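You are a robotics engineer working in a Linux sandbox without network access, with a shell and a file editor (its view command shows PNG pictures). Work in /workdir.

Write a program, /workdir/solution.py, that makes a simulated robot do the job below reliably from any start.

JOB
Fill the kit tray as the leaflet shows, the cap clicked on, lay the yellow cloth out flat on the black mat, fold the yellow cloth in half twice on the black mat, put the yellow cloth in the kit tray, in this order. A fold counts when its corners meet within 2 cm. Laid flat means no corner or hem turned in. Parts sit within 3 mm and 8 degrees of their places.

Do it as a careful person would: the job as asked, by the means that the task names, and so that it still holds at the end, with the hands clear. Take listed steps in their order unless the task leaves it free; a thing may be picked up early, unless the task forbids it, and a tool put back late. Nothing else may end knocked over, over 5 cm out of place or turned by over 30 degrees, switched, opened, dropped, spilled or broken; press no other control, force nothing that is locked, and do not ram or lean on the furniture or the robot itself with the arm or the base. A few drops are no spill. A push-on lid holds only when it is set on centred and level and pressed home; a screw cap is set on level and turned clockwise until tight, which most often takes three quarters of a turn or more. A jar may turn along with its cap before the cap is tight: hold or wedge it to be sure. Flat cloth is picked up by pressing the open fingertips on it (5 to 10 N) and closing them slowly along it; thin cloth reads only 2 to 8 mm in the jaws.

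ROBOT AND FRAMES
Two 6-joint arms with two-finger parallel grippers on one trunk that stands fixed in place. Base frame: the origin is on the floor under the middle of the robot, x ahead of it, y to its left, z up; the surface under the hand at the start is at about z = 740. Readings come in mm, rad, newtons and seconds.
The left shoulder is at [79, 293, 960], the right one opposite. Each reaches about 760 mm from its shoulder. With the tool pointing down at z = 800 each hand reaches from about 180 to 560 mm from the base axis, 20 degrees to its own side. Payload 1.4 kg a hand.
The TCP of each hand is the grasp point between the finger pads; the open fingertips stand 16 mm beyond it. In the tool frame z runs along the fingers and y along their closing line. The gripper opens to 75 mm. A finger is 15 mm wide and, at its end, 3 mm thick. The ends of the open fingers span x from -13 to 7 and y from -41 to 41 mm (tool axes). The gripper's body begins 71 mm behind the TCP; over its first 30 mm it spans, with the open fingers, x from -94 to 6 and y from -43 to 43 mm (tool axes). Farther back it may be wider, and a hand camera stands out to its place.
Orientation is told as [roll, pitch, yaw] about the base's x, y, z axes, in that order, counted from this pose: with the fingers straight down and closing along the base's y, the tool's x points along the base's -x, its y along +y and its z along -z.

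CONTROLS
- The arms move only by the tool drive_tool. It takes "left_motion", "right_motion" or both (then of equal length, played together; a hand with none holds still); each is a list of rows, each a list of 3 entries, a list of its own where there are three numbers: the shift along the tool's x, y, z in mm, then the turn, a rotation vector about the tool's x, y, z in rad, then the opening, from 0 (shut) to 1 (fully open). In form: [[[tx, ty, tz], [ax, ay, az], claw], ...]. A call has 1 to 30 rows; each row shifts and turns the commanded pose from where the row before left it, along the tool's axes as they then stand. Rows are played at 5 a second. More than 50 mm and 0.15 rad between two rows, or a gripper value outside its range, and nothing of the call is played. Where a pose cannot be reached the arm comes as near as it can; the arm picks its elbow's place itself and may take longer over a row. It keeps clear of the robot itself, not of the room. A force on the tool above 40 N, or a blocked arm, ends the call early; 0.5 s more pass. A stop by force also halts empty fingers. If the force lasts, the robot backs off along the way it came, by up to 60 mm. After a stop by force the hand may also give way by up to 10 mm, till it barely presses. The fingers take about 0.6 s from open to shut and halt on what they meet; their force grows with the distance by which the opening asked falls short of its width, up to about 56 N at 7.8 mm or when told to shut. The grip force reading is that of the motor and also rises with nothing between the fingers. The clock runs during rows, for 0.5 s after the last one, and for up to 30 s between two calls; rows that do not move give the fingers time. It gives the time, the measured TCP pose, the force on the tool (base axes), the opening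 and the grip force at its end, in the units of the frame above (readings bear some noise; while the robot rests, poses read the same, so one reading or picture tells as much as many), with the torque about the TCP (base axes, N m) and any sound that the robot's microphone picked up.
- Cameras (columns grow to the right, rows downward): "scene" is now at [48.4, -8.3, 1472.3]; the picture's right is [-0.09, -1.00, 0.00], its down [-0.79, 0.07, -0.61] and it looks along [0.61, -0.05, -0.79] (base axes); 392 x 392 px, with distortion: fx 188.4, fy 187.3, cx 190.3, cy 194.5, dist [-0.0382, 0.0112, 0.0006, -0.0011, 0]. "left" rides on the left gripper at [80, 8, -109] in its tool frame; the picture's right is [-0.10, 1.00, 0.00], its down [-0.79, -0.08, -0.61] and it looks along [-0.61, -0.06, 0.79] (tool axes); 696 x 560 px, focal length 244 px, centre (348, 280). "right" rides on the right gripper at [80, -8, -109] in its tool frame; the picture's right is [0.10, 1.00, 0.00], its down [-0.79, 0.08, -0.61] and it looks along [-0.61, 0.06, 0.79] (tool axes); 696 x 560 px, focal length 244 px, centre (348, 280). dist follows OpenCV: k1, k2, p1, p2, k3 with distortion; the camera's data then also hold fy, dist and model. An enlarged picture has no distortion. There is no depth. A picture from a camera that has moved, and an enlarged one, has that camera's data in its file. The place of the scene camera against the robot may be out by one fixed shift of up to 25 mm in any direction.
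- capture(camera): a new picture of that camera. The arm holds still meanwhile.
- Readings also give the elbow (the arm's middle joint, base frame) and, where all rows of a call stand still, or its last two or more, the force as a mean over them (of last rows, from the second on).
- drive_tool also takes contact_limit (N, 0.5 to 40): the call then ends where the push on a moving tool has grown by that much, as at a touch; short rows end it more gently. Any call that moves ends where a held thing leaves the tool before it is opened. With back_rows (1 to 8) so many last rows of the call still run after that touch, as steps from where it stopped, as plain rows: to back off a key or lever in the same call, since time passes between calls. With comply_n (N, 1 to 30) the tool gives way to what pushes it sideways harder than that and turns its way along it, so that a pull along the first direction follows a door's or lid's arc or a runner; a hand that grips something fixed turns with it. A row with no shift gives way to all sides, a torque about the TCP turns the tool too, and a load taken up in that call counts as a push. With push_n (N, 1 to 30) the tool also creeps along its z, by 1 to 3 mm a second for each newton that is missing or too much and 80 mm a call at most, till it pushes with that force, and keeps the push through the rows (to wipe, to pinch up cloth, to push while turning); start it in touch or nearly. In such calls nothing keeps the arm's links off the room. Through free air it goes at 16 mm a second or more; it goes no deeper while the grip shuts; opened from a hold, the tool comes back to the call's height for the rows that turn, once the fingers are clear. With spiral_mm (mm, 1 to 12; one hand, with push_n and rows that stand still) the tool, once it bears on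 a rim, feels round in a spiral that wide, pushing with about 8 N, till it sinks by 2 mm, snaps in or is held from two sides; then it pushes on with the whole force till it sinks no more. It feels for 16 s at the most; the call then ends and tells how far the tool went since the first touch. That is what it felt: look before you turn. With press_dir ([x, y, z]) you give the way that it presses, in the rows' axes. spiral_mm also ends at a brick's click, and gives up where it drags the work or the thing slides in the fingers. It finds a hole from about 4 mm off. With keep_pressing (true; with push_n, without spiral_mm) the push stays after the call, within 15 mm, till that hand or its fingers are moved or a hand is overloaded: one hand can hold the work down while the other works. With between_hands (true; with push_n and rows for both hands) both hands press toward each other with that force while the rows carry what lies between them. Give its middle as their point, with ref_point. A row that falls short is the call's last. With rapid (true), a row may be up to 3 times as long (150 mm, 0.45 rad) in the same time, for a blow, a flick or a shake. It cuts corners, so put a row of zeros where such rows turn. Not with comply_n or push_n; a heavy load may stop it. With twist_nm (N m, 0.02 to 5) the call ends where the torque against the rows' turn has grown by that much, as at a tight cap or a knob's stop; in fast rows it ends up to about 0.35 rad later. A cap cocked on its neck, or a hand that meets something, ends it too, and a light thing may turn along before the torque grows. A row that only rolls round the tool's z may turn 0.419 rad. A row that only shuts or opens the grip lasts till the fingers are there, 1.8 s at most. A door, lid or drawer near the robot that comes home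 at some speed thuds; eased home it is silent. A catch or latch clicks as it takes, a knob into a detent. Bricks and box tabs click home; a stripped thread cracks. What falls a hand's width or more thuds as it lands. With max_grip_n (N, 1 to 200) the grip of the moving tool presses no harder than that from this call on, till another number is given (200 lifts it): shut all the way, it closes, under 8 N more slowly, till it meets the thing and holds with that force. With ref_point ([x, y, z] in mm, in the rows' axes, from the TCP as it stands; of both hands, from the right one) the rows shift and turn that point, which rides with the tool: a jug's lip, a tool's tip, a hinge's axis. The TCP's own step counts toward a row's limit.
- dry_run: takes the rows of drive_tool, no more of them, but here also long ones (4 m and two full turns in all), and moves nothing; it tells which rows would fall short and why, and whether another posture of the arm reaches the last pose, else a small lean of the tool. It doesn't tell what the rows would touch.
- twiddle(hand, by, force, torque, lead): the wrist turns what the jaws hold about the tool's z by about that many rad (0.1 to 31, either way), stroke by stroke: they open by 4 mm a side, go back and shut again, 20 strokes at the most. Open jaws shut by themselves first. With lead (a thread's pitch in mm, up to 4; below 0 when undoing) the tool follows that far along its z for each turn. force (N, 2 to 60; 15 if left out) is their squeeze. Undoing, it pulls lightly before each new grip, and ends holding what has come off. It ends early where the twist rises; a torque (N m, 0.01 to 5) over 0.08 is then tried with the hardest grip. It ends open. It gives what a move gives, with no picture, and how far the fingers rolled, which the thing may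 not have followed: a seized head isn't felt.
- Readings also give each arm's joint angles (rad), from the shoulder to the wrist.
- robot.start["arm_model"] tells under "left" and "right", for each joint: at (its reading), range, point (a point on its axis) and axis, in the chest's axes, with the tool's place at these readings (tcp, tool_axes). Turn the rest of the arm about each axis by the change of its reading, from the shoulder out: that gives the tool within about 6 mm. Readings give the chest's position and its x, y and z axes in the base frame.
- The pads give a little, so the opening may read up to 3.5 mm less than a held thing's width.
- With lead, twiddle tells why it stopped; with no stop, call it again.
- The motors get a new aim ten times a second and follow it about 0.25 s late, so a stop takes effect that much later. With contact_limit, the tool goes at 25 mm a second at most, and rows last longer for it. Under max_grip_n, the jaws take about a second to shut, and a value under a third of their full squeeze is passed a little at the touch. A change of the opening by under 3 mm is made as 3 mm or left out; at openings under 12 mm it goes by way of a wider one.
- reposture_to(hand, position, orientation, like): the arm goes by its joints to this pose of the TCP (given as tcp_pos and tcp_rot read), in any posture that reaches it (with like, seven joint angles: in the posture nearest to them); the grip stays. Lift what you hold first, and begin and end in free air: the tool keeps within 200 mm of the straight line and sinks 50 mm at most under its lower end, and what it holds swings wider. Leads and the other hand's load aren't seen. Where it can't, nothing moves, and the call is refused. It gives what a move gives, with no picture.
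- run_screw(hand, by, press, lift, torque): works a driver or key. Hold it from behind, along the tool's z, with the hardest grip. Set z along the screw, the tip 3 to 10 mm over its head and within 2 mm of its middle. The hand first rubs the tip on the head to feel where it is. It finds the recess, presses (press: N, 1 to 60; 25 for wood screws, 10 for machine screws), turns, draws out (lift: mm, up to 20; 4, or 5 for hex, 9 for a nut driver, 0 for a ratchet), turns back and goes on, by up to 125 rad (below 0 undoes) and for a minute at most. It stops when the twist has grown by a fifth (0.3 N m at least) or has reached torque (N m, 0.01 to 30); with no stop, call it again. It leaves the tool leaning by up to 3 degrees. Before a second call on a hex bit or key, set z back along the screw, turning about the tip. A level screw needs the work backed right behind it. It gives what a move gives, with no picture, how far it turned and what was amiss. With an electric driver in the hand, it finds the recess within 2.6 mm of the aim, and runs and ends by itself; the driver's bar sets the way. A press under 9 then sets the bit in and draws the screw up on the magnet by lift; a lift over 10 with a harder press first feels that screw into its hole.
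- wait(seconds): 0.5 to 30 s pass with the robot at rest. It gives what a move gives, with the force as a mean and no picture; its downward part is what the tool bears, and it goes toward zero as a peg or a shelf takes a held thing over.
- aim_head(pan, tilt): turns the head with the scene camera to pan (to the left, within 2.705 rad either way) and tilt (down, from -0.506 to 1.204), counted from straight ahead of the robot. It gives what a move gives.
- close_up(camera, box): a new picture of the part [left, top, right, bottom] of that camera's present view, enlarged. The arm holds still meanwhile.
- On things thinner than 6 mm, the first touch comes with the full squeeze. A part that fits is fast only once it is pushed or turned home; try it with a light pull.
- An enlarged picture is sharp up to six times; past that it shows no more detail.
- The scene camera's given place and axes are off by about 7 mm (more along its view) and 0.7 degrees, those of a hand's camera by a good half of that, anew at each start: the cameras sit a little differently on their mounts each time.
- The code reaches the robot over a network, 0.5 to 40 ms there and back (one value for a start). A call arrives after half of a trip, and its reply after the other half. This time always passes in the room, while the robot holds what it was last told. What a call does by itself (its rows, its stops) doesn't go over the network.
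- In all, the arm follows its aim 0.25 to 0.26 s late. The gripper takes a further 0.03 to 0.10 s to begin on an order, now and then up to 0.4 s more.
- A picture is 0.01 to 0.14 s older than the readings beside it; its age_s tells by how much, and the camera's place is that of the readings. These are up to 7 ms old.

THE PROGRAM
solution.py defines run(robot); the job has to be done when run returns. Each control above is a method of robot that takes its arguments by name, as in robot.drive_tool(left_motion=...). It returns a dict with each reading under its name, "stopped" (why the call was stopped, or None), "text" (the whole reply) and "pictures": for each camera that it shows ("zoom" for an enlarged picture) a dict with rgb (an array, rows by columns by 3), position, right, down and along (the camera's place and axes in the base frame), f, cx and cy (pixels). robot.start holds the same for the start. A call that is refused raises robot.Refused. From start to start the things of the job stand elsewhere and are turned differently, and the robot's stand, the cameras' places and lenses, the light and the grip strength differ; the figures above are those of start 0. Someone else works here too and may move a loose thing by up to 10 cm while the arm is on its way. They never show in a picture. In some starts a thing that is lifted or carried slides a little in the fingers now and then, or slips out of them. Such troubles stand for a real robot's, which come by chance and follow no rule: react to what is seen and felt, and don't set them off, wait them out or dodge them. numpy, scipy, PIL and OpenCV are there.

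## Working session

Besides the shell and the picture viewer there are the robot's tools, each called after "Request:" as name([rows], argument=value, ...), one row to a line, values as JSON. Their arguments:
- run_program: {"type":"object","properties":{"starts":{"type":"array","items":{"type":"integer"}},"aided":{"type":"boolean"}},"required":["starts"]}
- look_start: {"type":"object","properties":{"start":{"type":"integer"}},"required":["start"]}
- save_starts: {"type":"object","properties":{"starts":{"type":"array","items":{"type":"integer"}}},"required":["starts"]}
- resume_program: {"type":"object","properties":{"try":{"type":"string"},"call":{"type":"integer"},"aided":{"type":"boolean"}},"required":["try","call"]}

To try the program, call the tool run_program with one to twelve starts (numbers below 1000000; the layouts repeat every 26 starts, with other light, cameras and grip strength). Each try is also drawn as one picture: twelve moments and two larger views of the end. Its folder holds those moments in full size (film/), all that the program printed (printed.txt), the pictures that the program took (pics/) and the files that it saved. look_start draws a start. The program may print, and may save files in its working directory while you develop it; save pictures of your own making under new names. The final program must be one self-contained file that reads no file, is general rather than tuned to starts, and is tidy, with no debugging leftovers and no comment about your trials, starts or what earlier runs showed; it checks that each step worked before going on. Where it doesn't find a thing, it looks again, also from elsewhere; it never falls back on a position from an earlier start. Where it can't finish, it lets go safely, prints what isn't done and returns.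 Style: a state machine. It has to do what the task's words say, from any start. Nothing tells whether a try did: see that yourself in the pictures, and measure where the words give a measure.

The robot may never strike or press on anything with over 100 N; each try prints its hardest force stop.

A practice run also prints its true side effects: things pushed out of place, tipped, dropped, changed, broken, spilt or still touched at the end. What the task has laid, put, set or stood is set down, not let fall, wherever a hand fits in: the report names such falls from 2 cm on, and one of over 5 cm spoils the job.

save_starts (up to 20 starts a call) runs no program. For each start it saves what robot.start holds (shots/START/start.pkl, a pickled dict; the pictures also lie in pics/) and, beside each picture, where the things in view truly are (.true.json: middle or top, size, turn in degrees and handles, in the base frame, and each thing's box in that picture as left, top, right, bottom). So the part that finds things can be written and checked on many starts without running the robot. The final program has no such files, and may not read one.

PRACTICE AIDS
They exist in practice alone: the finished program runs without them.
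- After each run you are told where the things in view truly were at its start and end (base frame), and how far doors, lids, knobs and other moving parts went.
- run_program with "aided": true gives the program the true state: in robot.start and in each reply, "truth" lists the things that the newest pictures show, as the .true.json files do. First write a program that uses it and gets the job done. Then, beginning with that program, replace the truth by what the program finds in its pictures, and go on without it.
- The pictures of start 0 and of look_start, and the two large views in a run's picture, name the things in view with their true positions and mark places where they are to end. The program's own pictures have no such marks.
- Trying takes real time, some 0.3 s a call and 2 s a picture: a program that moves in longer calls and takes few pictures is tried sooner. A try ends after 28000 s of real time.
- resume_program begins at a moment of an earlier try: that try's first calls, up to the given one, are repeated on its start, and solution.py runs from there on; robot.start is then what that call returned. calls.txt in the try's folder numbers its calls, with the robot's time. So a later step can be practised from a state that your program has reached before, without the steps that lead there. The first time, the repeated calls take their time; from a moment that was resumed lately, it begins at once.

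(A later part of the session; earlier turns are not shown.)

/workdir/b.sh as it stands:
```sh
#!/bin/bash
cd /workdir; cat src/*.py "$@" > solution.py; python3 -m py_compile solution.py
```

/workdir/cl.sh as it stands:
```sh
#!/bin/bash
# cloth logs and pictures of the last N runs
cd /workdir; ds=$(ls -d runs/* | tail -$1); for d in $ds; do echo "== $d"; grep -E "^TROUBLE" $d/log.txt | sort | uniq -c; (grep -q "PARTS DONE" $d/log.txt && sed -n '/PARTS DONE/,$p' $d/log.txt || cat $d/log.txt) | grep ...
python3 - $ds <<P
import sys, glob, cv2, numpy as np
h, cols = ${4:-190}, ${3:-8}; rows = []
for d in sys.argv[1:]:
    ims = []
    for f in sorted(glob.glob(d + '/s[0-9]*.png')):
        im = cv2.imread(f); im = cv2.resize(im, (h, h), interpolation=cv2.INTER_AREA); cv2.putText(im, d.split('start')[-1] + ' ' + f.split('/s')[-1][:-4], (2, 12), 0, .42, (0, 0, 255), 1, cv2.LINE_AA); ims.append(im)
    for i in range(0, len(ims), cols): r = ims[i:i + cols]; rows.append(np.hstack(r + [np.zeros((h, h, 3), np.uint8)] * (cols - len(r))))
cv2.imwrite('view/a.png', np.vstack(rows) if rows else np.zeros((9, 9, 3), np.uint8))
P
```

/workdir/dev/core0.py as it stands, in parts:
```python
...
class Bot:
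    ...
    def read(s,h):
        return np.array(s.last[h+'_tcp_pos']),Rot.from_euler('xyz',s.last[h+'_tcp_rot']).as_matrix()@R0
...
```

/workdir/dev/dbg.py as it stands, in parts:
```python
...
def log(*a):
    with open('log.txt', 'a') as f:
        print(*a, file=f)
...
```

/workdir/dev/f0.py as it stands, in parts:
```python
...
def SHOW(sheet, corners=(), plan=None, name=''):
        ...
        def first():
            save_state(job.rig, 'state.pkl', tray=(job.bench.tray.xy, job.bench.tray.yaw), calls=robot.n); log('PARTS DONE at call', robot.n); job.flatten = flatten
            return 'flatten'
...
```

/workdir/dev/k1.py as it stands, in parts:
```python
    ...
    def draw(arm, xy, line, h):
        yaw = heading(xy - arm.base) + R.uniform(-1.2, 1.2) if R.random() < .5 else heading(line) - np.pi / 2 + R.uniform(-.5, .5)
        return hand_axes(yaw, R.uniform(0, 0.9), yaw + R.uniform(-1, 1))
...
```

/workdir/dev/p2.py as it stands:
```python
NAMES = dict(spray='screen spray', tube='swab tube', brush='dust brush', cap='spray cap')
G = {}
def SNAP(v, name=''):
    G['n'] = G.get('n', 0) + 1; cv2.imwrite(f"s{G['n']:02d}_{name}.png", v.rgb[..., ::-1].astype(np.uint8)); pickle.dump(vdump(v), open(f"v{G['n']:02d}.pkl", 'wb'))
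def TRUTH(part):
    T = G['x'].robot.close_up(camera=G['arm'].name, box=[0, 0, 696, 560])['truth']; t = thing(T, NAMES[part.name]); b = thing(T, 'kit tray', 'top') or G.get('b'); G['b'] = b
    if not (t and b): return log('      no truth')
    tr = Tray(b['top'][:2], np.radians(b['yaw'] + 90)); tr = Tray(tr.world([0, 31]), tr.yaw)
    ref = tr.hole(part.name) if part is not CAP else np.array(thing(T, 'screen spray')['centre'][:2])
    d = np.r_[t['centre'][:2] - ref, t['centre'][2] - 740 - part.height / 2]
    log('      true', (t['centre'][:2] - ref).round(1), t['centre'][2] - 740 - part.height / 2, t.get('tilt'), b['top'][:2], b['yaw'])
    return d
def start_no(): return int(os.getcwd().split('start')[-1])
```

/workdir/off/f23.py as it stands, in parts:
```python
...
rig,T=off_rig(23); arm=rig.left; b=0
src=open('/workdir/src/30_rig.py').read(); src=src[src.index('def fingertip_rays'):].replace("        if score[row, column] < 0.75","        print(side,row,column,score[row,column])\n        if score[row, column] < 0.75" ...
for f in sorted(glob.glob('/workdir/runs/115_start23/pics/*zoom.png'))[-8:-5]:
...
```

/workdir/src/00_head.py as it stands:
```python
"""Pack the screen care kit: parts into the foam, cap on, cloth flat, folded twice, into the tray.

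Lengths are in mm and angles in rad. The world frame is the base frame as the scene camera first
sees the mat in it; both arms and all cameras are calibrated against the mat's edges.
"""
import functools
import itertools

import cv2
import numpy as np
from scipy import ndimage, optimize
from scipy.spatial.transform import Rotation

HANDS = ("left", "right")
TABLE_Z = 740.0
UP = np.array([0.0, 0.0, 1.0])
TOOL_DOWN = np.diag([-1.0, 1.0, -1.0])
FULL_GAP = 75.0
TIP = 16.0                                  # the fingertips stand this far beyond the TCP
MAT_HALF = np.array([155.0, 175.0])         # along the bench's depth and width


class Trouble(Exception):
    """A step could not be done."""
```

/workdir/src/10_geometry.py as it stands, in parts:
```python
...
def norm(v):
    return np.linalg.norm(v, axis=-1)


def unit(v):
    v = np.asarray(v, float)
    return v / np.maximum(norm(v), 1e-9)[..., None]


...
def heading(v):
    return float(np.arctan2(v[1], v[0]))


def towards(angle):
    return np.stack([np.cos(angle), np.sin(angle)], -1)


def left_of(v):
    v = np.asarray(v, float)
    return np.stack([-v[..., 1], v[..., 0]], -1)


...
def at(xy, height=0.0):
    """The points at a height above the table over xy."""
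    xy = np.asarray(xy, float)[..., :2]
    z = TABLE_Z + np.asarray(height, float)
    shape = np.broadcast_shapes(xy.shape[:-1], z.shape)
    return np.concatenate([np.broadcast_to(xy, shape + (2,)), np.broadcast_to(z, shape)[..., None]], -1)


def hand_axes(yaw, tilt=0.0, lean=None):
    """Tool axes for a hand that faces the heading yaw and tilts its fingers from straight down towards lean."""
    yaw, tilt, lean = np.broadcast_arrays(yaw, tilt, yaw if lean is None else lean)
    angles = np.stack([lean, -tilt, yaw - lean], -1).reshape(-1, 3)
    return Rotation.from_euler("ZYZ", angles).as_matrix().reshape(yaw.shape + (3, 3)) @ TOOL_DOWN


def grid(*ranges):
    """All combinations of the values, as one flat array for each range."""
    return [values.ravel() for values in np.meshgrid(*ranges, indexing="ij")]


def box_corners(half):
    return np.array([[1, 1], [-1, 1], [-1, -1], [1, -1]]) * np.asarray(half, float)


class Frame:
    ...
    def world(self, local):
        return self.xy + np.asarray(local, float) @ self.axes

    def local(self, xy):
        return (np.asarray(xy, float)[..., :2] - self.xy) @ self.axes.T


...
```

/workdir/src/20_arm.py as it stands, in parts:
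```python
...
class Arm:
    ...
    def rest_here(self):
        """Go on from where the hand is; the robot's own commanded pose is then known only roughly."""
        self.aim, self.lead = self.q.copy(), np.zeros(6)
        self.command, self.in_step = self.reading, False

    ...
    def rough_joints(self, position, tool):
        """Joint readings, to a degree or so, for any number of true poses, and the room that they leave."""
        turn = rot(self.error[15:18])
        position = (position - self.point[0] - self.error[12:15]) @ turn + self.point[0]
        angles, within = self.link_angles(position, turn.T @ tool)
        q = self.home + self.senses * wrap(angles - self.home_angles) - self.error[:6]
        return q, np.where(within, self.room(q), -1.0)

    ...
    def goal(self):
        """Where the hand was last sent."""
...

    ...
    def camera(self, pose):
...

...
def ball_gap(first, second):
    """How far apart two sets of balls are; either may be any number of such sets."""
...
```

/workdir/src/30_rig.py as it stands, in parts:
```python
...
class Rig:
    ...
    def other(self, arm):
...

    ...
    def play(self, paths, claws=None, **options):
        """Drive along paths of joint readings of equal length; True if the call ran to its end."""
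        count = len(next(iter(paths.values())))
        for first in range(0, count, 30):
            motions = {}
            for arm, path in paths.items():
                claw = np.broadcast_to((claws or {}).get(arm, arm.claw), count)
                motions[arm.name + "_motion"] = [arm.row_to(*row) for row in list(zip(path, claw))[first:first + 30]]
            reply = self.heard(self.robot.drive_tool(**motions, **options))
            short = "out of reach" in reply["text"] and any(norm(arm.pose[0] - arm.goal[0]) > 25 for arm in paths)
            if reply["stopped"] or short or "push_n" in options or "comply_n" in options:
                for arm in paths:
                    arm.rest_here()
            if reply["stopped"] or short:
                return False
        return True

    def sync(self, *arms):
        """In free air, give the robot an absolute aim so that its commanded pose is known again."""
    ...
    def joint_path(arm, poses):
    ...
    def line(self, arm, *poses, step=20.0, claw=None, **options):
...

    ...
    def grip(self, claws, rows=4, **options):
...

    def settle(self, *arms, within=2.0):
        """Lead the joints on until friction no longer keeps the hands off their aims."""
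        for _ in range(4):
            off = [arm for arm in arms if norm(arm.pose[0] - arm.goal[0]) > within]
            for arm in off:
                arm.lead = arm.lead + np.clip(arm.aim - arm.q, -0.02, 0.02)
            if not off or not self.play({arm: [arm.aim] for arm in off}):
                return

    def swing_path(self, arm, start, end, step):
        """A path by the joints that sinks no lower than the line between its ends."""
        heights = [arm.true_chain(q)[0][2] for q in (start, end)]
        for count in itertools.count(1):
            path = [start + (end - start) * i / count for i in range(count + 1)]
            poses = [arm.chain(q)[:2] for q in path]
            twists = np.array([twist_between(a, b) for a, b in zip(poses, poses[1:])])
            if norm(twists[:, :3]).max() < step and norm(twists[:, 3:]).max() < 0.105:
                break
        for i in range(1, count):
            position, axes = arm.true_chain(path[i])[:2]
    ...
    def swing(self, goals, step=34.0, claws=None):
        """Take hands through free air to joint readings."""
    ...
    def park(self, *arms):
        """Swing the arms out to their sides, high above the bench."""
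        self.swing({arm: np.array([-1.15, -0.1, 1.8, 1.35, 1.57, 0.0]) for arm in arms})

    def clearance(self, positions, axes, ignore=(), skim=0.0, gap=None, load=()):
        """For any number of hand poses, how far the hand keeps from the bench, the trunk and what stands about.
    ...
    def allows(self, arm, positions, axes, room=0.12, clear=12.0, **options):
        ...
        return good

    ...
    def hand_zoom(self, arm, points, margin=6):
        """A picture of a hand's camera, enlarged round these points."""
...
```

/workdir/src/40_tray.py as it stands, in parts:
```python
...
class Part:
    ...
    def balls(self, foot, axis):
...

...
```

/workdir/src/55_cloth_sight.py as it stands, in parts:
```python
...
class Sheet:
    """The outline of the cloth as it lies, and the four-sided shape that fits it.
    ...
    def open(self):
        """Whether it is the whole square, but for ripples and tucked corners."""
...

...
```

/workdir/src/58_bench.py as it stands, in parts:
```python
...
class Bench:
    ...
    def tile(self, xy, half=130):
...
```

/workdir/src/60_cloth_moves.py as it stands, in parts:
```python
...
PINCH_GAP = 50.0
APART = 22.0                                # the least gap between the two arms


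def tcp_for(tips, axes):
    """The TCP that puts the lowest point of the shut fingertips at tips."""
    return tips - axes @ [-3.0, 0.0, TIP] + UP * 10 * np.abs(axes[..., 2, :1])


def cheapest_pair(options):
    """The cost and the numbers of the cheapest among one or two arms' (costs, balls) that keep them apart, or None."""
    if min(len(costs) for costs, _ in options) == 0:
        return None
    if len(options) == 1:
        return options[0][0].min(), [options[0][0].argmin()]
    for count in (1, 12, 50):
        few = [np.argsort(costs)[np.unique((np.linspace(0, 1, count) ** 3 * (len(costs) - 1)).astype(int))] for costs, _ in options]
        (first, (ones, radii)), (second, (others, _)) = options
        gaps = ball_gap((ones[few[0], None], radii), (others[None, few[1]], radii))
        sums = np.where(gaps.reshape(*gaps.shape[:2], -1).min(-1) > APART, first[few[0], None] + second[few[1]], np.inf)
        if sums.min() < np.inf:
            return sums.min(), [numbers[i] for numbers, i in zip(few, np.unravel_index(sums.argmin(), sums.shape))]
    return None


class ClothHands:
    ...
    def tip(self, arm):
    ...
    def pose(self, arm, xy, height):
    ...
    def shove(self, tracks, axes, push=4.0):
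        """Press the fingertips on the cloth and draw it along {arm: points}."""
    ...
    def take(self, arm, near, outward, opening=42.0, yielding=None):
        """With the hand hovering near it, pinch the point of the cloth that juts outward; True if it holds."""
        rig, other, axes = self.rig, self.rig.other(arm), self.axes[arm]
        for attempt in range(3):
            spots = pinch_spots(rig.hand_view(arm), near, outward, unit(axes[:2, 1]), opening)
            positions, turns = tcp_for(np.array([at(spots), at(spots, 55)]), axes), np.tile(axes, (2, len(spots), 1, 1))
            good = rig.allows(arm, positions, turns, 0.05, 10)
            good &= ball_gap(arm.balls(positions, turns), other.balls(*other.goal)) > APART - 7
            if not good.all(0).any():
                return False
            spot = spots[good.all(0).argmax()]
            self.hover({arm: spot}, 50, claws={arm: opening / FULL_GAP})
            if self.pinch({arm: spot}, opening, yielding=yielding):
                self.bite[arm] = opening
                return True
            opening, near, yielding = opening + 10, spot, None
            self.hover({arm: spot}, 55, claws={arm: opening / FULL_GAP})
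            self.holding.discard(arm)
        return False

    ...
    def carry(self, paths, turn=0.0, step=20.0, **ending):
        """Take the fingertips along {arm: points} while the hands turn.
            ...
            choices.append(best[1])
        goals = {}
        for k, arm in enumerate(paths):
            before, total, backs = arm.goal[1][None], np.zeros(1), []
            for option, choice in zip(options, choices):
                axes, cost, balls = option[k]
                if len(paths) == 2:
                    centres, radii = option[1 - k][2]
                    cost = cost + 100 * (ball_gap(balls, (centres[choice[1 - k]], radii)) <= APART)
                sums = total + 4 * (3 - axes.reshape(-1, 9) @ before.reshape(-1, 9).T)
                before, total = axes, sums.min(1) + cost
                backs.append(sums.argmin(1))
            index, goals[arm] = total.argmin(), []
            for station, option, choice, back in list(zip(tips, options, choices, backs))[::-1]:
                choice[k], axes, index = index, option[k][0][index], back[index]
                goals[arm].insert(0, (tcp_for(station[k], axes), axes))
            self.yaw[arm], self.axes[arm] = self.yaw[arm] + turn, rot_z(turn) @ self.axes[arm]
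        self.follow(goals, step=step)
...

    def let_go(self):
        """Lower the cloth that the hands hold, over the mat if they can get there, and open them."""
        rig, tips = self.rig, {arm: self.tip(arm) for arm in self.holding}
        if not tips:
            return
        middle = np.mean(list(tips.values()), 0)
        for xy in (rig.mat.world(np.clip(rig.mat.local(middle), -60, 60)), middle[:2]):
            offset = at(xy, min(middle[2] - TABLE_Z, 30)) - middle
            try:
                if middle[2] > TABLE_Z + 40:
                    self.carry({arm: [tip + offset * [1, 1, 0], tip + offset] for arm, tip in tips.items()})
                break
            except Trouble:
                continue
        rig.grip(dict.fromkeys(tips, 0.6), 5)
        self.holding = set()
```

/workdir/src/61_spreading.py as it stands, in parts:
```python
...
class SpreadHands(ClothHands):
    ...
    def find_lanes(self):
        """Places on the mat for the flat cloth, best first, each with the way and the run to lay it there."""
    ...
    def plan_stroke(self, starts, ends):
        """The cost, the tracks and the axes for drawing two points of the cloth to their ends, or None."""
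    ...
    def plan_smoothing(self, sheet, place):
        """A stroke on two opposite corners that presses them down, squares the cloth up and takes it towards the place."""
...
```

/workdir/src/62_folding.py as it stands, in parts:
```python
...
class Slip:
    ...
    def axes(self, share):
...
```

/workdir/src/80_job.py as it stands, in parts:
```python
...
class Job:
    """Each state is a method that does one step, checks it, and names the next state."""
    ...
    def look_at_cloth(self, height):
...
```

```bash
cd /workdir; python3 - <<'P'
import re
def sub(f, a, b):
    s = open(f).read(); assert s.count(a) == 1, (f, a, s.count(a)); open(f, 'w').write(s.replace(a, b))
f = 'src/30_rig.py'
sub(f, '''            short = "out of reach" in reply["text"] and any(norm(arm.pose[0] - arm.goal[0]) > 25 for arm in paths)
            if reply["stopped"] or short or "push_n" in options or "comply_n" in options:
                for arm in paths:
                    arm.rest_here()
            if reply["stopped"] or short:
''', '''            short = "out of reach" in reply["text"]
            if reply["stopped"] or short or "push_n" in options or "comply_n" in options:
                for arm in paths:
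                    arm.rest_here()
            if short:
                self.sync(*paths)
            if reply["stopped"] or short:
''')
sub(f, '''        self.swing({arm: np.array([-1.15, -0.1, 1.8, 1.35, 1.57, 0.0]) for arm in arms})
''', '''        for _ in range(4):
            try:
                return self.swing(dict.fromkeys(arms, np.array([-1.15, -0.1, 1.8, 1.35, 1.57, 0.0])))
            except Trouble:
                for arm in arms:
                    self.edge_away(arm)
        raise Trouble("the arms do not get clear of the work")

    def edge_away(self, arm):
        """Take a hand a short way to where it has more room."""
        (position, axes), other = arm.goal, self.other(arm)
        positions = position + 30 * np.stack(grid([-1, 0, 1], [-1, 0, 1], [0, 1]), -1)
        turns = np.tile(axes, (len(positions), 1, 1))
        gaps = ball_gap(arm.balls(positions, turns), other.balls(*other.goal)), self.clearance(positions, turns, gap=arm.gap)
        room = np.minimum(gaps, 60).sum(0) - 1000 * (arm.rough_joints(positions, turns)[1] < 0.05)
        self.line(arm, (positions[room.argmax()], axes), step=10)
''')
f = 'src/60_cloth_moves.py'
sub(f, '''APART = 22.0                                # the least gap between the two arms
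''', '''APART = 22.0                                # the least gap between the two arms


def crowding(gaps):
    """What it costs that the two arms come this near each other."""
    return np.where(gaps > APART, np.clip((APART + 35 - gaps) / 50, 0, 1) ** 2, np.inf)
''')
sub(f, '''    for count in (1, 12, 50):
''', '''    for count, enough in ((1, 0.02), (14, 0.3), (50, np.inf)):
''')
sub(f, '''        sums = np.where(gaps.reshape(*gaps.shape[:2], -1).min(-1) > APART, first[few[0], None] + second[few[1]], np.inf)
        if sums.min() < np.inf:
''', '''        sums = first[few[0], None] + second[few[1]] + crowding(gaps.reshape(*gaps.shape[:2], -1).min(-1))
        if sums.min() - first.min() - second.min() < enough:
''')
sub(f, '''            good &= ball_gap(arm.balls(positions, turns), other.balls(*other.goal)) > APART - 7
''', '''            slack = np.r_[unit(near - self.tip(other)[:2]), 0] * opening / 2 * (yielding is not None)
            good &= ball_gap(arm.balls(positions, turns), other.balls(other.goal[0] + slack, other.goal[1])) > APART - 4
''')
sub(f, '''                    cost = cost + 100 * (ball_gap(balls, (centres[choice[1 - k]], radii)) <= APART)
''', '''                    cost = cost + np.minimum(crowding(ball_gap(balls, (centres[choice[1 - k]], radii))), 100)
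''')
s = open(f).read(); i = s.index('    def let_go(self):')
open(f, 'w').write(s[:i] + '''    def lower(self, arms):
        """Bring the hands that hold the cloth down to the bench, over the mat if they can get there; True if they did."""
        mat = self.rig.mat
        for within in (60, 0, np.inf):
            tips = np.array([self.tip(arm) for arm in arms])
            if tips[:, 2].max() < TABLE_Z + 40:
                return True
            offset = at(mat.world(np.clip(mat.local(tips.mean(0)), -within, within)), 25) - tips.mean(0)
            with contextlib.suppress(Trouble):
                self.carry({arm: [tip + offset * [1, 1, 0], tip + offset] for arm, tip in zip(arms, tips)})
                return True
        return False

    def let_go(self):
        """Set the cloth down; if two hands cannot do that, one of them leaves it to the other."""
        while self.holding:
            arms = [arm for arm in self.rig.arms if arm in self.holding]
            arms = arms if self.lower(arms) else arms[:1]
            self.rig.grip(dict.fromkeys(arms, 0.6), 5)
            self.holding -= set(arms)
            self.rig.park(*arms)
''')
sub('src/00_head.py', 'import functools\n', 'import contextlib\nimport functools\n')
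P
cat > dev/u2.py <<'P'
def untuck(job):
    H, rig = job.cloth, job.rig
    H.lanes = H.find_lanes()
    for depth in G['depths']:
        sheet = Sheet(job.look_at_cloth(3), rig.mat.yaw); SHOW(sheet)
        k = sheet.nicks.argmax(); inward, nick = unit(sheet.centre - sheet.corners[k]), sheet.nicks[k]
        if nick < 6: return 'done'
        if norm(sheet.centre - H.lanes[0][0].xy) > 25:
            H.shove(*H.plan_smoothing(sheet, H.lanes[0][0])[1:]); sheet = Sheet(job.look_at_cloth(3), rig.mat.yaw); SHOW(sheet)
            k = sheet.nicks.argmax(); inward, nick = unit(sheet.centre - sheet.corners[k]), sheet.nicks[k]
            if nick < 6: return 'done'
        for far, aside in ((290, 0), (255, 0), (230, 60), (230, -60), (190, 100), (190, -100)):
            starts = sheet.corners[k] + np.array([inward * (nick + depth), inward * far + left_of(inward) * aside])
            plan = H.plan_stroke(starts, starts + inward * 40)
            if plan: break
        log('roll', depth); H.shove(*plan[1:], push=G.get('push', 4))
    SHOW(Sheet(job.look_at_cloth(3), rig.mat.yaw))
    return 'done'
Job.untuck = untuck
P
echo "state='untuck', depths=[17, 9, 3]" > dev/params.txt; ./b.sh dev/dbg.py dev/p2.py dev/f0.py dev/u2.py; grep -n "def obstacles" -A14 src/40_tray.py; sed -n 1,40p src/40_tray.py
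```

```text
29:    def obstacles(self):
30-        boxes = {"bed": ([0, -31], [90, 89], self.RIM), "foam": ([0, 92], [95, 33], self.RIM),
31-                 "near rim": ([-92, 0], [3, 125], 14), "far rim": ([92, 0], [3, 125], 14), "end rim": ([0, -122], [95, 3], 14)}
32-        return {name: (Frame(self.world(middle), self.yaw), np.array(half, float), height)
33-                for name, (middle, half, height) in boxes.items()}
34-
35-    def fitted(self, view, reach=8.0, rise=0.5):
36-        """The tray as the foam's edges and holes show it, how much higher they seem, and the share that fits."""
37-        edge, outward = polygon_samples([0, 90] + box_corners([90, 30]), 24, 0.08)
38-        open_side = outward[:, 1] < -0.5
39-        heights = np.where(open_side & (self.local(view.position)[1] < 60), self.FLOOR, self.FOAM)
40-        for x, radius in self.HOLES.values():
41-            ring = towards(heading([x, 90] - self.local(view.position)) + np.linspace(-1.3, 1.3, 14))
42-            edge, outward = np.vstack([edge, [x, 90] + ring * radius]), np.vstack([outward, ring])
43-            heights = np.r_[heights, np.full(len(ring), self.FOAM)]


# ---------------------------------------------------------------- seeing the tray

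class Tray(Frame):
    """The kit tray; its y runs from the bed towards the foam strip, and the spray's hole lies towards its x."""

    HALF = np.array([95.0, 125.0])
    FLOOR, FOAM, RIM = 4.0, 27.0, 30.0
    HOLES = {"spray": (55.0, 16.7), "brush": (-3.0, 11.1), "tube": (-57.5, 13.6)}      # x and radius

    @property
    def bed(self):
        return Frame(self.world([0, -31]), self.yaw)

    def hole(self, name):
        return self.world([self.HOLES[name][0], 90.0])

    def seat(self, part):
        """The pose in which the part belongs."""
        return at(self.hole((SPRAY if part is CAP else part).name), self.FLOOR + CAP_SEAT * (part is CAP)), UP

    def foam_corners(self):
        return at(self.world([0, 90] + box_corners([98, 38])), self.FOAM)

    def hull(self):
        return np.vstack([at(self.world(box_corners(self.HALF)), height) for height in (0, self.RIM)])

    def obstacles(self):
        boxes = {"bed": ([0, -31], [90, 89], self.RIM), "foam": ([0, 92], [95, 33], self.RIM),
                 "near rim": ([-92, 0], [3, 125], 14), "far rim": ([92, 0], [3, 125], 14), "end rim": ([0, -122], [95, 3], 14)}
        return {name: (Frame(self.world(middle), self.yaw), np.array(half, float), height)
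                for name, (middle, half, height) in boxes.items()}

    def fitted(self, view, reach=8.0, rise=0.5):
        """The tray as the foam's edges and holes show it, how much higher they seem, and the share that fits."""
        edge, outward = polygon_samples([0, 90] + box_corners([90, 30]), 24, 0.08)
        open_side = outward[:, 1] < -0.5
        heights = np.where(open_side & (self.local(view.position)[1] < 60), self.FLOOR, self.FOAM)
        for x, radius in self.HOLES.values():
```

Request:
resume_program(try="153_start55", call=422, aided=true)

```text
start 55: the program ran to its end; ended at 703 s after 102 calls; force stops 0; side effects: none; picture: runs/154_start55/film.png
truly, at the start (base frame, mm): screen spray middle [361.0, -264.0, 784.0], turned 113.0 degrees; dust brush middle [406.0, -421.0, 776.0], turned 57.0 degrees; swab tube middle [492.0, -264.0, 773.0], turned 162.0 degrees; spray cap middle [584.0, -208.0, 753.0], turned -31.0 degrees; yellow cloth middle [455.0, 75.0, 757.0], its own corners [[552.0, 140.0, 741.0], [493.0, 66.0, 741.0], [445.0, -36.0, 741.0], [396.0, 139.0, 709.0]], 34% lying open; black mat top [344.0, -182.0, 740.0], turned -135.0 degrees; kit tray top [636.0, -64.0, 744.0], turned -135.0 degrees; face plate middle [258.0, -569.0, 755.0], turned -135.0 degrees; thumb nut middle [283.0, -431.0, 745.0], turned -135.0 degrees; panel rest middle [258.0, -569.0, 746.0], turned -135.0 degrees; thumb nut middle [320.0, -468.0, 745.0], turned -135.0 degrees; thumb nut middle [356.0, -505.0, 745.0], turned -135.0 degrees; thumb nut middle [393.0, -542.0, 745.0], turned -135.0 degrees; encoder knob middle [375.0, -644.0, 747.0], turned -135.0 degrees; terminal case middle [134.0, -693.0, 766.0], turned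 -135.0 degrees; encoder knob middle [332.0, -686.0, 747.0], turned -135.0 degrees
truly, at the end (base frame, mm): screen spray middle [764.0, -24.0, 787.0], turned 105.0 degrees; dust brush middle [722.0, 18.0, 780.0], turned 38.0 degrees; swab tube middle [684.0, 58.0, 777.0], turned 124.0 degrees; spray cap middle [764.0, -24.0, 823.0], turned -36.0 degrees; yellow cloth middle [358.0, -158.0, 742.0], its own corners [[180.0, -158.0, 741.0], [362.0, 21.0, 741.0], [537.0, -163.0, 746.0], [351.0, -318.0, 741.0]], 100% lying open; black mat top [344.0, -182.0, 740.0], turned -135.0 degrees; kit tray top [637.0, -69.0, 744.0], turned -136.0 degrees; face plate middle [258.0, -569.0, 755.0], turned -135.0 degrees; panel rest middle [258.0, -569.0, 746.0], turned -135.0 degrees; thumb nut middle [283.0, -431.0, 745.0], turned -135.0 degrees; thumb nut middle [320.0, -468.0, 745.0], turned -135.0 degrees; terminal case middle [134.0, -693.0, 766.0], turned -135.0 degrees; thumb nut middle [356.0, -505.0, 745.0], turned -135.0 degrees; thumb nut middle [393.0, -542.0, 745.0], turned -135.0 degrees; encoder knob middle [332.0, -686.0, 747.0], turned -135.0 degrees; encoder knob middle [375.0, -644.0, 747.0], turned -135.0 degrees
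```

```bash
cd /workdir; ./cl.sh 1 "." 6 250 220; grep -c "out of reach" runs/154*/spy.txt
```

```text
== runs/154_start55
STATE untuck 531.4 1
   peek 138 [ 210.59 -191.18] True
  truth [[-109,-140,1],[-104,111,1],[144,117,5],[126,-122,1]] top 8.0 open 0.98
#1 call 9 area 63996 sides [251. 246. 251. 253.] diag [359. 349.] nicks [ 0.4  2.8  3.3 11.4] bulge 2.8
roll 17
   peek 144 [ 210.78 -158.03] True
  truth [[-132,-117,1],[-133,137,1],[121,138,5],[99,-99,1]] top 6.0 open 0.97
#2 call 28 area 64734 sides [257. 248. 249. 254.] diag [359. 354.] nicks [ 0.3  2.7  1.7 11.8] bulge 3.8
   peek 118 [ 210.87 -182.44] True
  truth [[-110,-126,1],[-105,128,1],[144,127,5],[127,-113,1]] top 6.0 open 1.0
#3 call 47 area 65299 sides [252. 250. 253. 256.] diag [358. 357.] nicks [ 0.8  2.9  3.2 10.9] bulge 3.5
roll 9
   peek 115 [ 210.62 -145.39] True
  truth [[-135,-98,1],[-133,156,1],[120,154,5],[102,-88,1]] top 7.0 open 0.99
#4 call 67 area 65534 sides [256. 251. 251. 255.] diag [358. 358.] nicks [0.9 3.2 3.1 8.7] bulge 2.7
   peek 113 [ 210.51 -182.19] True
  truth [[-110,-123,1],[-104,129,1],[147,126,5],[132,-117,1]] top 8.0 open 1.0
#5 call 85 area 65784 sides [252. 251. 256. 256.] diag [356. 361.] nicks [1.3 2.9 1.8 9.6] bulge 3.8
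roll 3
   peek 113 [ 211.03 -147.05] True
  truth [[-133,-99,1],[-131,156,1],[123,150,6],[101,-91,1]] top 6.0 open 1.0
#6 call 102 area 65515 sides [257. 252. 250. 254.] diag [355. 361.] nicks [ 1.2  3.9  1.7 10.3] bulge 2.3
0
```

View /workdir/view/a.png

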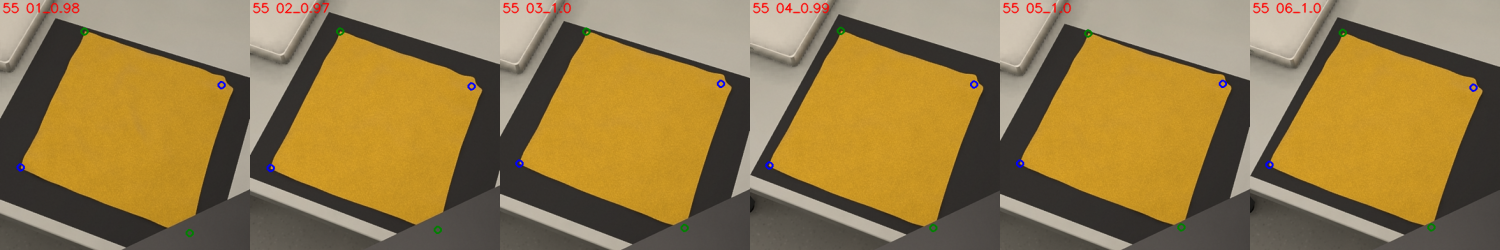

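```bash
cd /workdir; cat > dev/u3.py <<'P'
def closeup(job, P, name, n=3):
    rig = job.rig; draw = rig.chance.uniform; inward = unit(rig.mat.xy - P); ims = []
    for a in np.linspace(-1.0, 1.0, n):
        opts = []
        for arm in rig.arms:
            N = 40000; pos = at(P + draw(-200, 200, (N, 2)), 0) + UP * draw(25, 120, (N, 1)); axes = hand_axes(draw(-np.pi, np.pi, N), draw(0, 1.3, N), draw(-np.pi, np.pi, N))
            eyes, lenses = arm.camera((pos, axes)); loc = ((at(P) - eyes)[:, None] @ lenses)[:, 0]; u, v = (loc[:, :2] / np.maximum(loc[:, 2:], 1)).T
            good = (np.abs(u) < 1.0) & (v > -1.0) & (v < -0.1); good[good] = rig.allows(arm, pos[good], axes[good], 0.15, 20, gap=0)
            want = np.r_[towards(heading(-inward) + a) * 0.85, 0.5]
            c = norm(eyes - at(P)) / 500 + norm(unit(eyes - at(P)) - want); c[~good] = np.inf; i = c.argmin(); opts.append((c[i], arm, (pos[i], axes[i])))
        _, arm, pose = min(opts, key=lambda o: o[0]); rig.swing({arm: rig.joint_path(arm, [pose])[0]})
        v = rig.hand_zoom(arm, np.vstack([at(P + inward * 15 + box_corners([28, 28]), h) for h in (0, 15)])); ims.append(cv2.resize(v.rgb[..., ::-1].astype(np.uint8), (500, 400))); rig.park(arm)
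    cv2.imwrite(f'z_{name}.png', np.hstack(ims))
def untuck(job):
    H, rig = job.cloth, job.rig
    sheet = Sheet(job.look_at_cloth(3), rig.mat.yaw); SHOW(sheet); k = sheet.nicks.argmax()
    closeup(job, sheet.corners[k], 'a')
    return 'done'
Job.untuck = untuck
P
echo "state='untuck'" > dev/params.txt; ./b.sh dev/dbg.py dev/p2.py dev/f0.py dev/u3.py
```

```text
(no output)
```

Request:
resume_program(try="153_start55", call=422, aided=true)

```text
start 55: the program ran to its end; ended at 574 s after 18 calls; force stops 0; side effects: none; picture: runs/155_start55/film.png
truly, at the start (base frame, mm): screen spray middle [361.0, -264.0, 784.0], turned 113.0 degrees; dust brush middle [406.0, -421.0, 776.0], turned 57.0 degrees; swab tube middle [492.0, -264.0, 773.0], turned 162.0 degrees; spray cap middle [584.0, -208.0, 753.0], turned -31.0 degrees; yellow cloth middle [455.0, 75.0, 757.0], its own corners [[552.0, 140.0, 741.0], [493.0, 66.0, 741.0], [445.0, -36.0, 741.0], [396.0, 139.0, 709.0]], 34% lying open; black mat top [344.0, -182.0, 740.0], turned -135.0 degrees; kit tray top [636.0, -64.0, 744.0], turned -135.0 degrees; face plate middle [258.0, -569.0, 755.0], turned -135.0 degrees; thumb nut middle [283.0, -431.0, 745.0], turned -135.0 degrees; panel rest middle [258.0, -569.0, 746.0], turned -135.0 degrees; thumb nut middle [320.0, -468.0, 745.0], turned -135.0 degrees; thumb nut middle [356.0, -505.0, 745.0], turned -135.0 degrees; thumb nut middle [393.0, -542.0, 745.0], turned -135.0 degrees; encoder knob middle [375.0, -644.0, 747.0], turned -135.0 degrees; terminal case middle [134.0, -693.0, 766.0], turned -135.0 degrees; encoder knob middle [332.0, -686.0, 747.0], turned -135.0 degrees
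truly, at the end (base frame, mm): screen spray middle [764.0, -24.0, 787.0], turned 105.0 degrees; dust brush middle [722.0, 18.0, 780.0], turned 38.0 degrees; swab tube middle [684.0, 58.0, 777.0], turned 124.0 degrees; spray cap middle [764.0, -24.0, 823.0], turned -36.0 degrees; yellow cloth middle [347.0, -202.0, 742.0], its own corners [[168.0, -204.0, 741.0], [349.0, -30.0, 741.0], [528.0, -201.0, 745.0], [347.0, -357.0, 741.0]], 98% lying open; black mat top [344.0, -182.0, 740.0], turned -135.0 degrees; kit tray top [637.0, -69.0, 744.0], turned -136.0 degrees; face plate middle [258.0, -569.0, 755.0], turned -135.0 degrees; panel rest middle [258.0, -569.0, 746.0], turned -135.0 degrees; thumb nut middle [283.0, -431.0, 745.0], turned -135.0 degrees; thumb nut middle [320.0, -468.0, 745.0], turned -135.0 degrees; terminal case middle [134.0, -693.0, 766.0], turned -135.0 degrees; thumb nut middle [356.0, -505.0, 745.0], turned -135.0 degrees; thumb nut middle [393.0, -542.0, 745.0], turned -135.0 degrees; encoder knob middle [332.0, -686.0, 747.0], turned -135.0 degrees; keyboard unit middle [-18.0, -756.0, 745.0], turned -133.0 degrees
```

View /workdir/runs/155_start55/z_a.png

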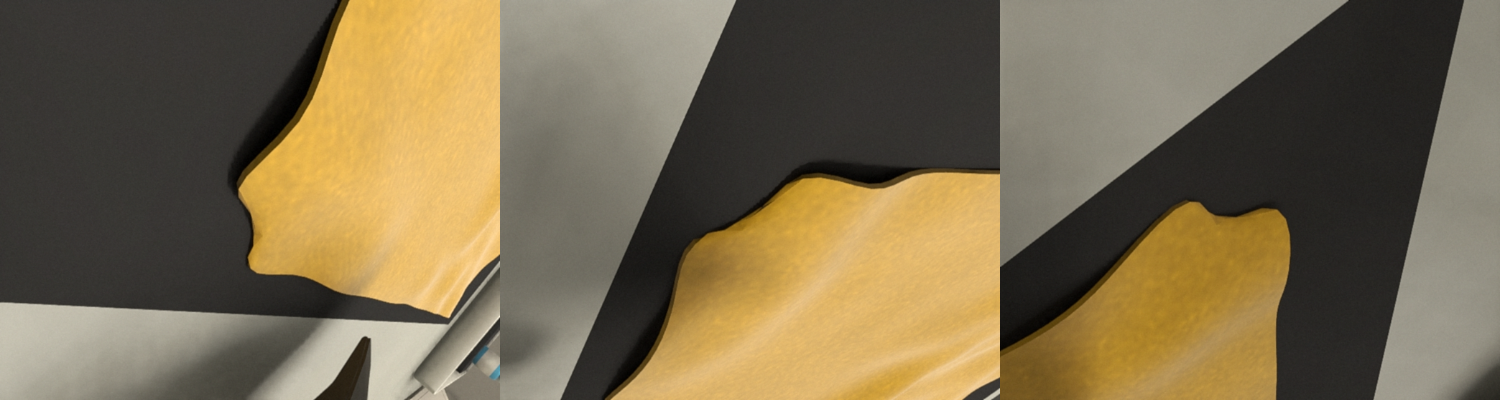

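```bash
cd /workdir; cat >> dev/u3.py <<'P'
def untuck(job):
    H, rig = job.cloth, job.rig
    for depth in G['depths']:
        sheet = Sheet(job.look_at_cloth(3), rig.mat.yaw); SHOW(sheet)
        k = sheet.nicks.argmax(); inward, nick = unit(sheet.centre - sheet.corners[k]), sheet.nicks[k]
        if nick < 6: return 'done'
        for far, aside in ((200, 0), (255, 0), (230, 60), (230, -60), (190, 100), (190, -100)):
            starts = sheet.corners[k] + np.array([inward * (nick + depth), inward * far + left_of(inward) * aside])
            plan = H.plan_stroke(starts, starts + np.array([-inward * 28, 0 * inward]))
            if plan: break
        log('pull', depth, [(a.name, round(heading(ax[0][:2, 1]) - heading(inward), 2), ax[0][2].round(2)) for a, ax in plan[2].items()]); H.shove(*plan[1:], push=G.get('push', 4))
    sheet = Sheet(job.look_at_cloth(3), rig.mat.yaw); SHOW(sheet)
    return 'done'
Job.untuck = untuck
P
echo "state='untuck', depths=[3, 7, 0]" > dev/params.txt; ./b.sh dev/dbg.py dev/p2.py dev/f0.py dev/u3.py
```

```text
(no output)
```

Request:
resume_program(try="153_start55", call=422, aided=true)

```text
start 55: the program ran to its end; ended at 839 s after 182 calls; force stops 0; side effects: none; picture: runs/156_start55/film.png
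truly, at the start (base frame, mm): screen spray middle [361.0, -264.0, 784.0], turned 113.0 degrees; dust brush middle [406.0, -421.0, 776.0], turned 57.0 degrees; swab tube middle [492.0, -264.0, 773.0], turned 162.0 degrees; spray cap middle [584.0, -208.0, 753.0], turned -31.0 degrees; yellow cloth middle [455.0, 75.0, 757.0], its own corners [[552.0, 140.0, 741.0], [493.0, 66.0, 741.0], [445.0, -36.0, 741.0], [396.0, 139.0, 709.0]], 34% lying open; black mat top [344.0, -182.0, 740.0], turned -135.0 degrees; kit tray top [636.0, -64.0, 744.0], turned -135.0 degrees; face plate middle [258.0, -569.0, 755.0], turned -135.0 degrees; thumb nut middle [283.0, -431.0, 745.0], turned -135.0 degrees; panel rest middle [258.0, -569.0, 746.0], turned -135.0 degrees; thumb nut middle [320.0, -468.0, 745.0], turned -135.0 degrees; thumb nut middle [356.0, -505.0, 745.0], turned -135.0 degrees; thumb nut middle [393.0, -542.0, 745.0], turned -135.0 degrees; encoder knob middle [375.0, -644.0, 747.0], turned -135.0 degrees; terminal case middle [134.0, -693.0, 766.0], turned -135.0 degrees; encoder knob middle [332.0, -686.0, 747.0], turned -135.0 degrees
truly, at the end (base frame, mm): screen spray middle [764.0, -24.0, 787.0], turned 105.0 degrees; dust brush middle [722.0, 18.0, 780.0], turned 38.0 degrees; swab tube middle [684.0, 58.0, 777.0], turned 124.0 degrees; spray cap middle [764.0, -24.0, 823.0], turned -36.0 degrees; yellow cloth middle [358.0, -202.0, 742.0], its own corners [[186.0, -209.0, 741.0], [358.0, -21.0, 741.0], [532.0, -207.0, 746.0], [357.0, -363.0, 741.0]], 96% lying open; black mat top [344.0, -182.0, 740.0], turned -135.0 degrees; kit tray top [637.0, -69.0, 744.0], turned -136.0 degrees; face plate middle [258.0, -569.0, 755.0], turned -135.0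 degrees; panel rest middle [258.0, -569.0, 746.0], turned -135.0 degrees; thumb nut middle [283.0, -431.0, 745.0], turned -135.0 degrees; thumb nut middle [320.0, -468.0, 745.0], turned -135.0 degrees; terminal case middle [134.0, -693.0, 766.0], turned -135.0 degrees; thumb nut middle [356.0, -505.0, 745.0], turned -135.0 degrees; thumb nut middle [393.0, -542.0, 745.0], turned -135.0 degrees; encoder knob middle [332.0, -686.0, 747.0], turned -135.0 degrees; encoder knob middle [375.0, -644.0, 747.0], turned -135.0 degrees
```

```bash
cd /workdir; ./cl.sh 1 "truth|^#|pull|CRASH|Err" 6 250 220
```

```text
== runs/156_start55
      1 TROUBLE the left hand cannot reach [ 340. -209.  807.]
  truth [[-109,-140,1],[-104,111,1],[144,117,5],[126,-122,1]] top 8.0 open 0.98
#1 call 9 area 64001 sides [251. 246. 252. 253.] diag [358. 350.] nicks [ 0.1  2.7  2.8 12. ] bulge 2.7
pull 3 [('right',-0.24,([ 0., 0.,-1.])),('left',-0.75,([-0.28,-0.09,-0.96]))]
  truth [[-92,-150,1],[-94,103,1],[156,94,6],[140,-141,1]] top 6.0 open 0.97
#2 call 30 area 63389 sides [249. 245. 250. 251.] diag [343. 361.] nicks [0.2 4.8 1.8 9.2] bulge 5.7
pull 7 [('right',-0.29,([ 0., 0.,-1.])),('left',-1.04,([-0.43, 0.  ,-0.9 ]))]
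  truth [[-75,-165,1],[-74,87,1],[176,73,6],[155,-163,1]] top 6.0 open 0.96
#3 call 50 area 62740 sides [252. 248. 240. 250.] diag [339. 361.] nicks [0.9 7.3 1.1 7.3] bulge 7.0
pull 0 [('right',-0.37,([ 0., 0.,-1.])),('left',-1.02,([-0.43, 0.  ,-0.9 ]))]
  truth [[-68,-160,1],[-51,92,1],[199,60,6],[158,-171,1]] top 7.0 open 0.96
#4 call 72 area 62010 sides [253. 248. 236. 247.] diag [339. 357.] nicks [2.8 7.7 2.6 5.7] bulge 6.1
  truth [[-93,-131,1],[-103,123,1],[151,115,6],[138,-120,1]] top 7.0 open 0.96
#5 call 92 area 63519 sides [256. 245. 244. 251.] diag [339. 364.] nicks [0.3 4.9 1.3 8.4] bulge 7.1
  truth [[-93,-131,1],[-104,124,1],[151,115,6],[139,-119,1]] top 7.0 open 0.97
#6 call 110 area 63488 sides [256. 247. 244. 249.] diag [340. 363.] nicks [0.6 4.6 1.6 8.2] bulge 5.1
  truth [[-93,-131,1],[-104,124,1],[151,115,6],[137,-119,1]] top 7.0 open 0.97
#7 call 128 area 63420 sides [256. 247. 243. 250.] diag [340. 364.] nicks [0.8 5.1 1.7 8.9] bulge 5.5
  truth [[-93,-131,1],[-104,124,1],[151,115,6],[137,-119,1]] top 7.0 open 0.97
#8 call 145 area 63580 sides [255. 247. 244. 249.] diag [341. 363.] nicks [0.8 4.3 0.4 8.1] bulge 5.8
  truth [[-93,-131,1],[-104,124,1],[151,115,6],[136,-120,1]] top 7.0 open 0.96
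#9 call 163 area 63383 sides [257. 246. 242. 250.] diag [340. 363.] nicks [0.6 5.1 1.7 9.3] bulge 7.7
  truth [[-93,-131,1],[-104,124,1],[151,115,6],[137,-119,1]] top 7.0 open 0.96
#10 call 182 area 63552 sides [255. 247. 245. 249.] diag [340. 364.] nicks [0.9 4.6 0.8 9.4] bulge 6.4
```

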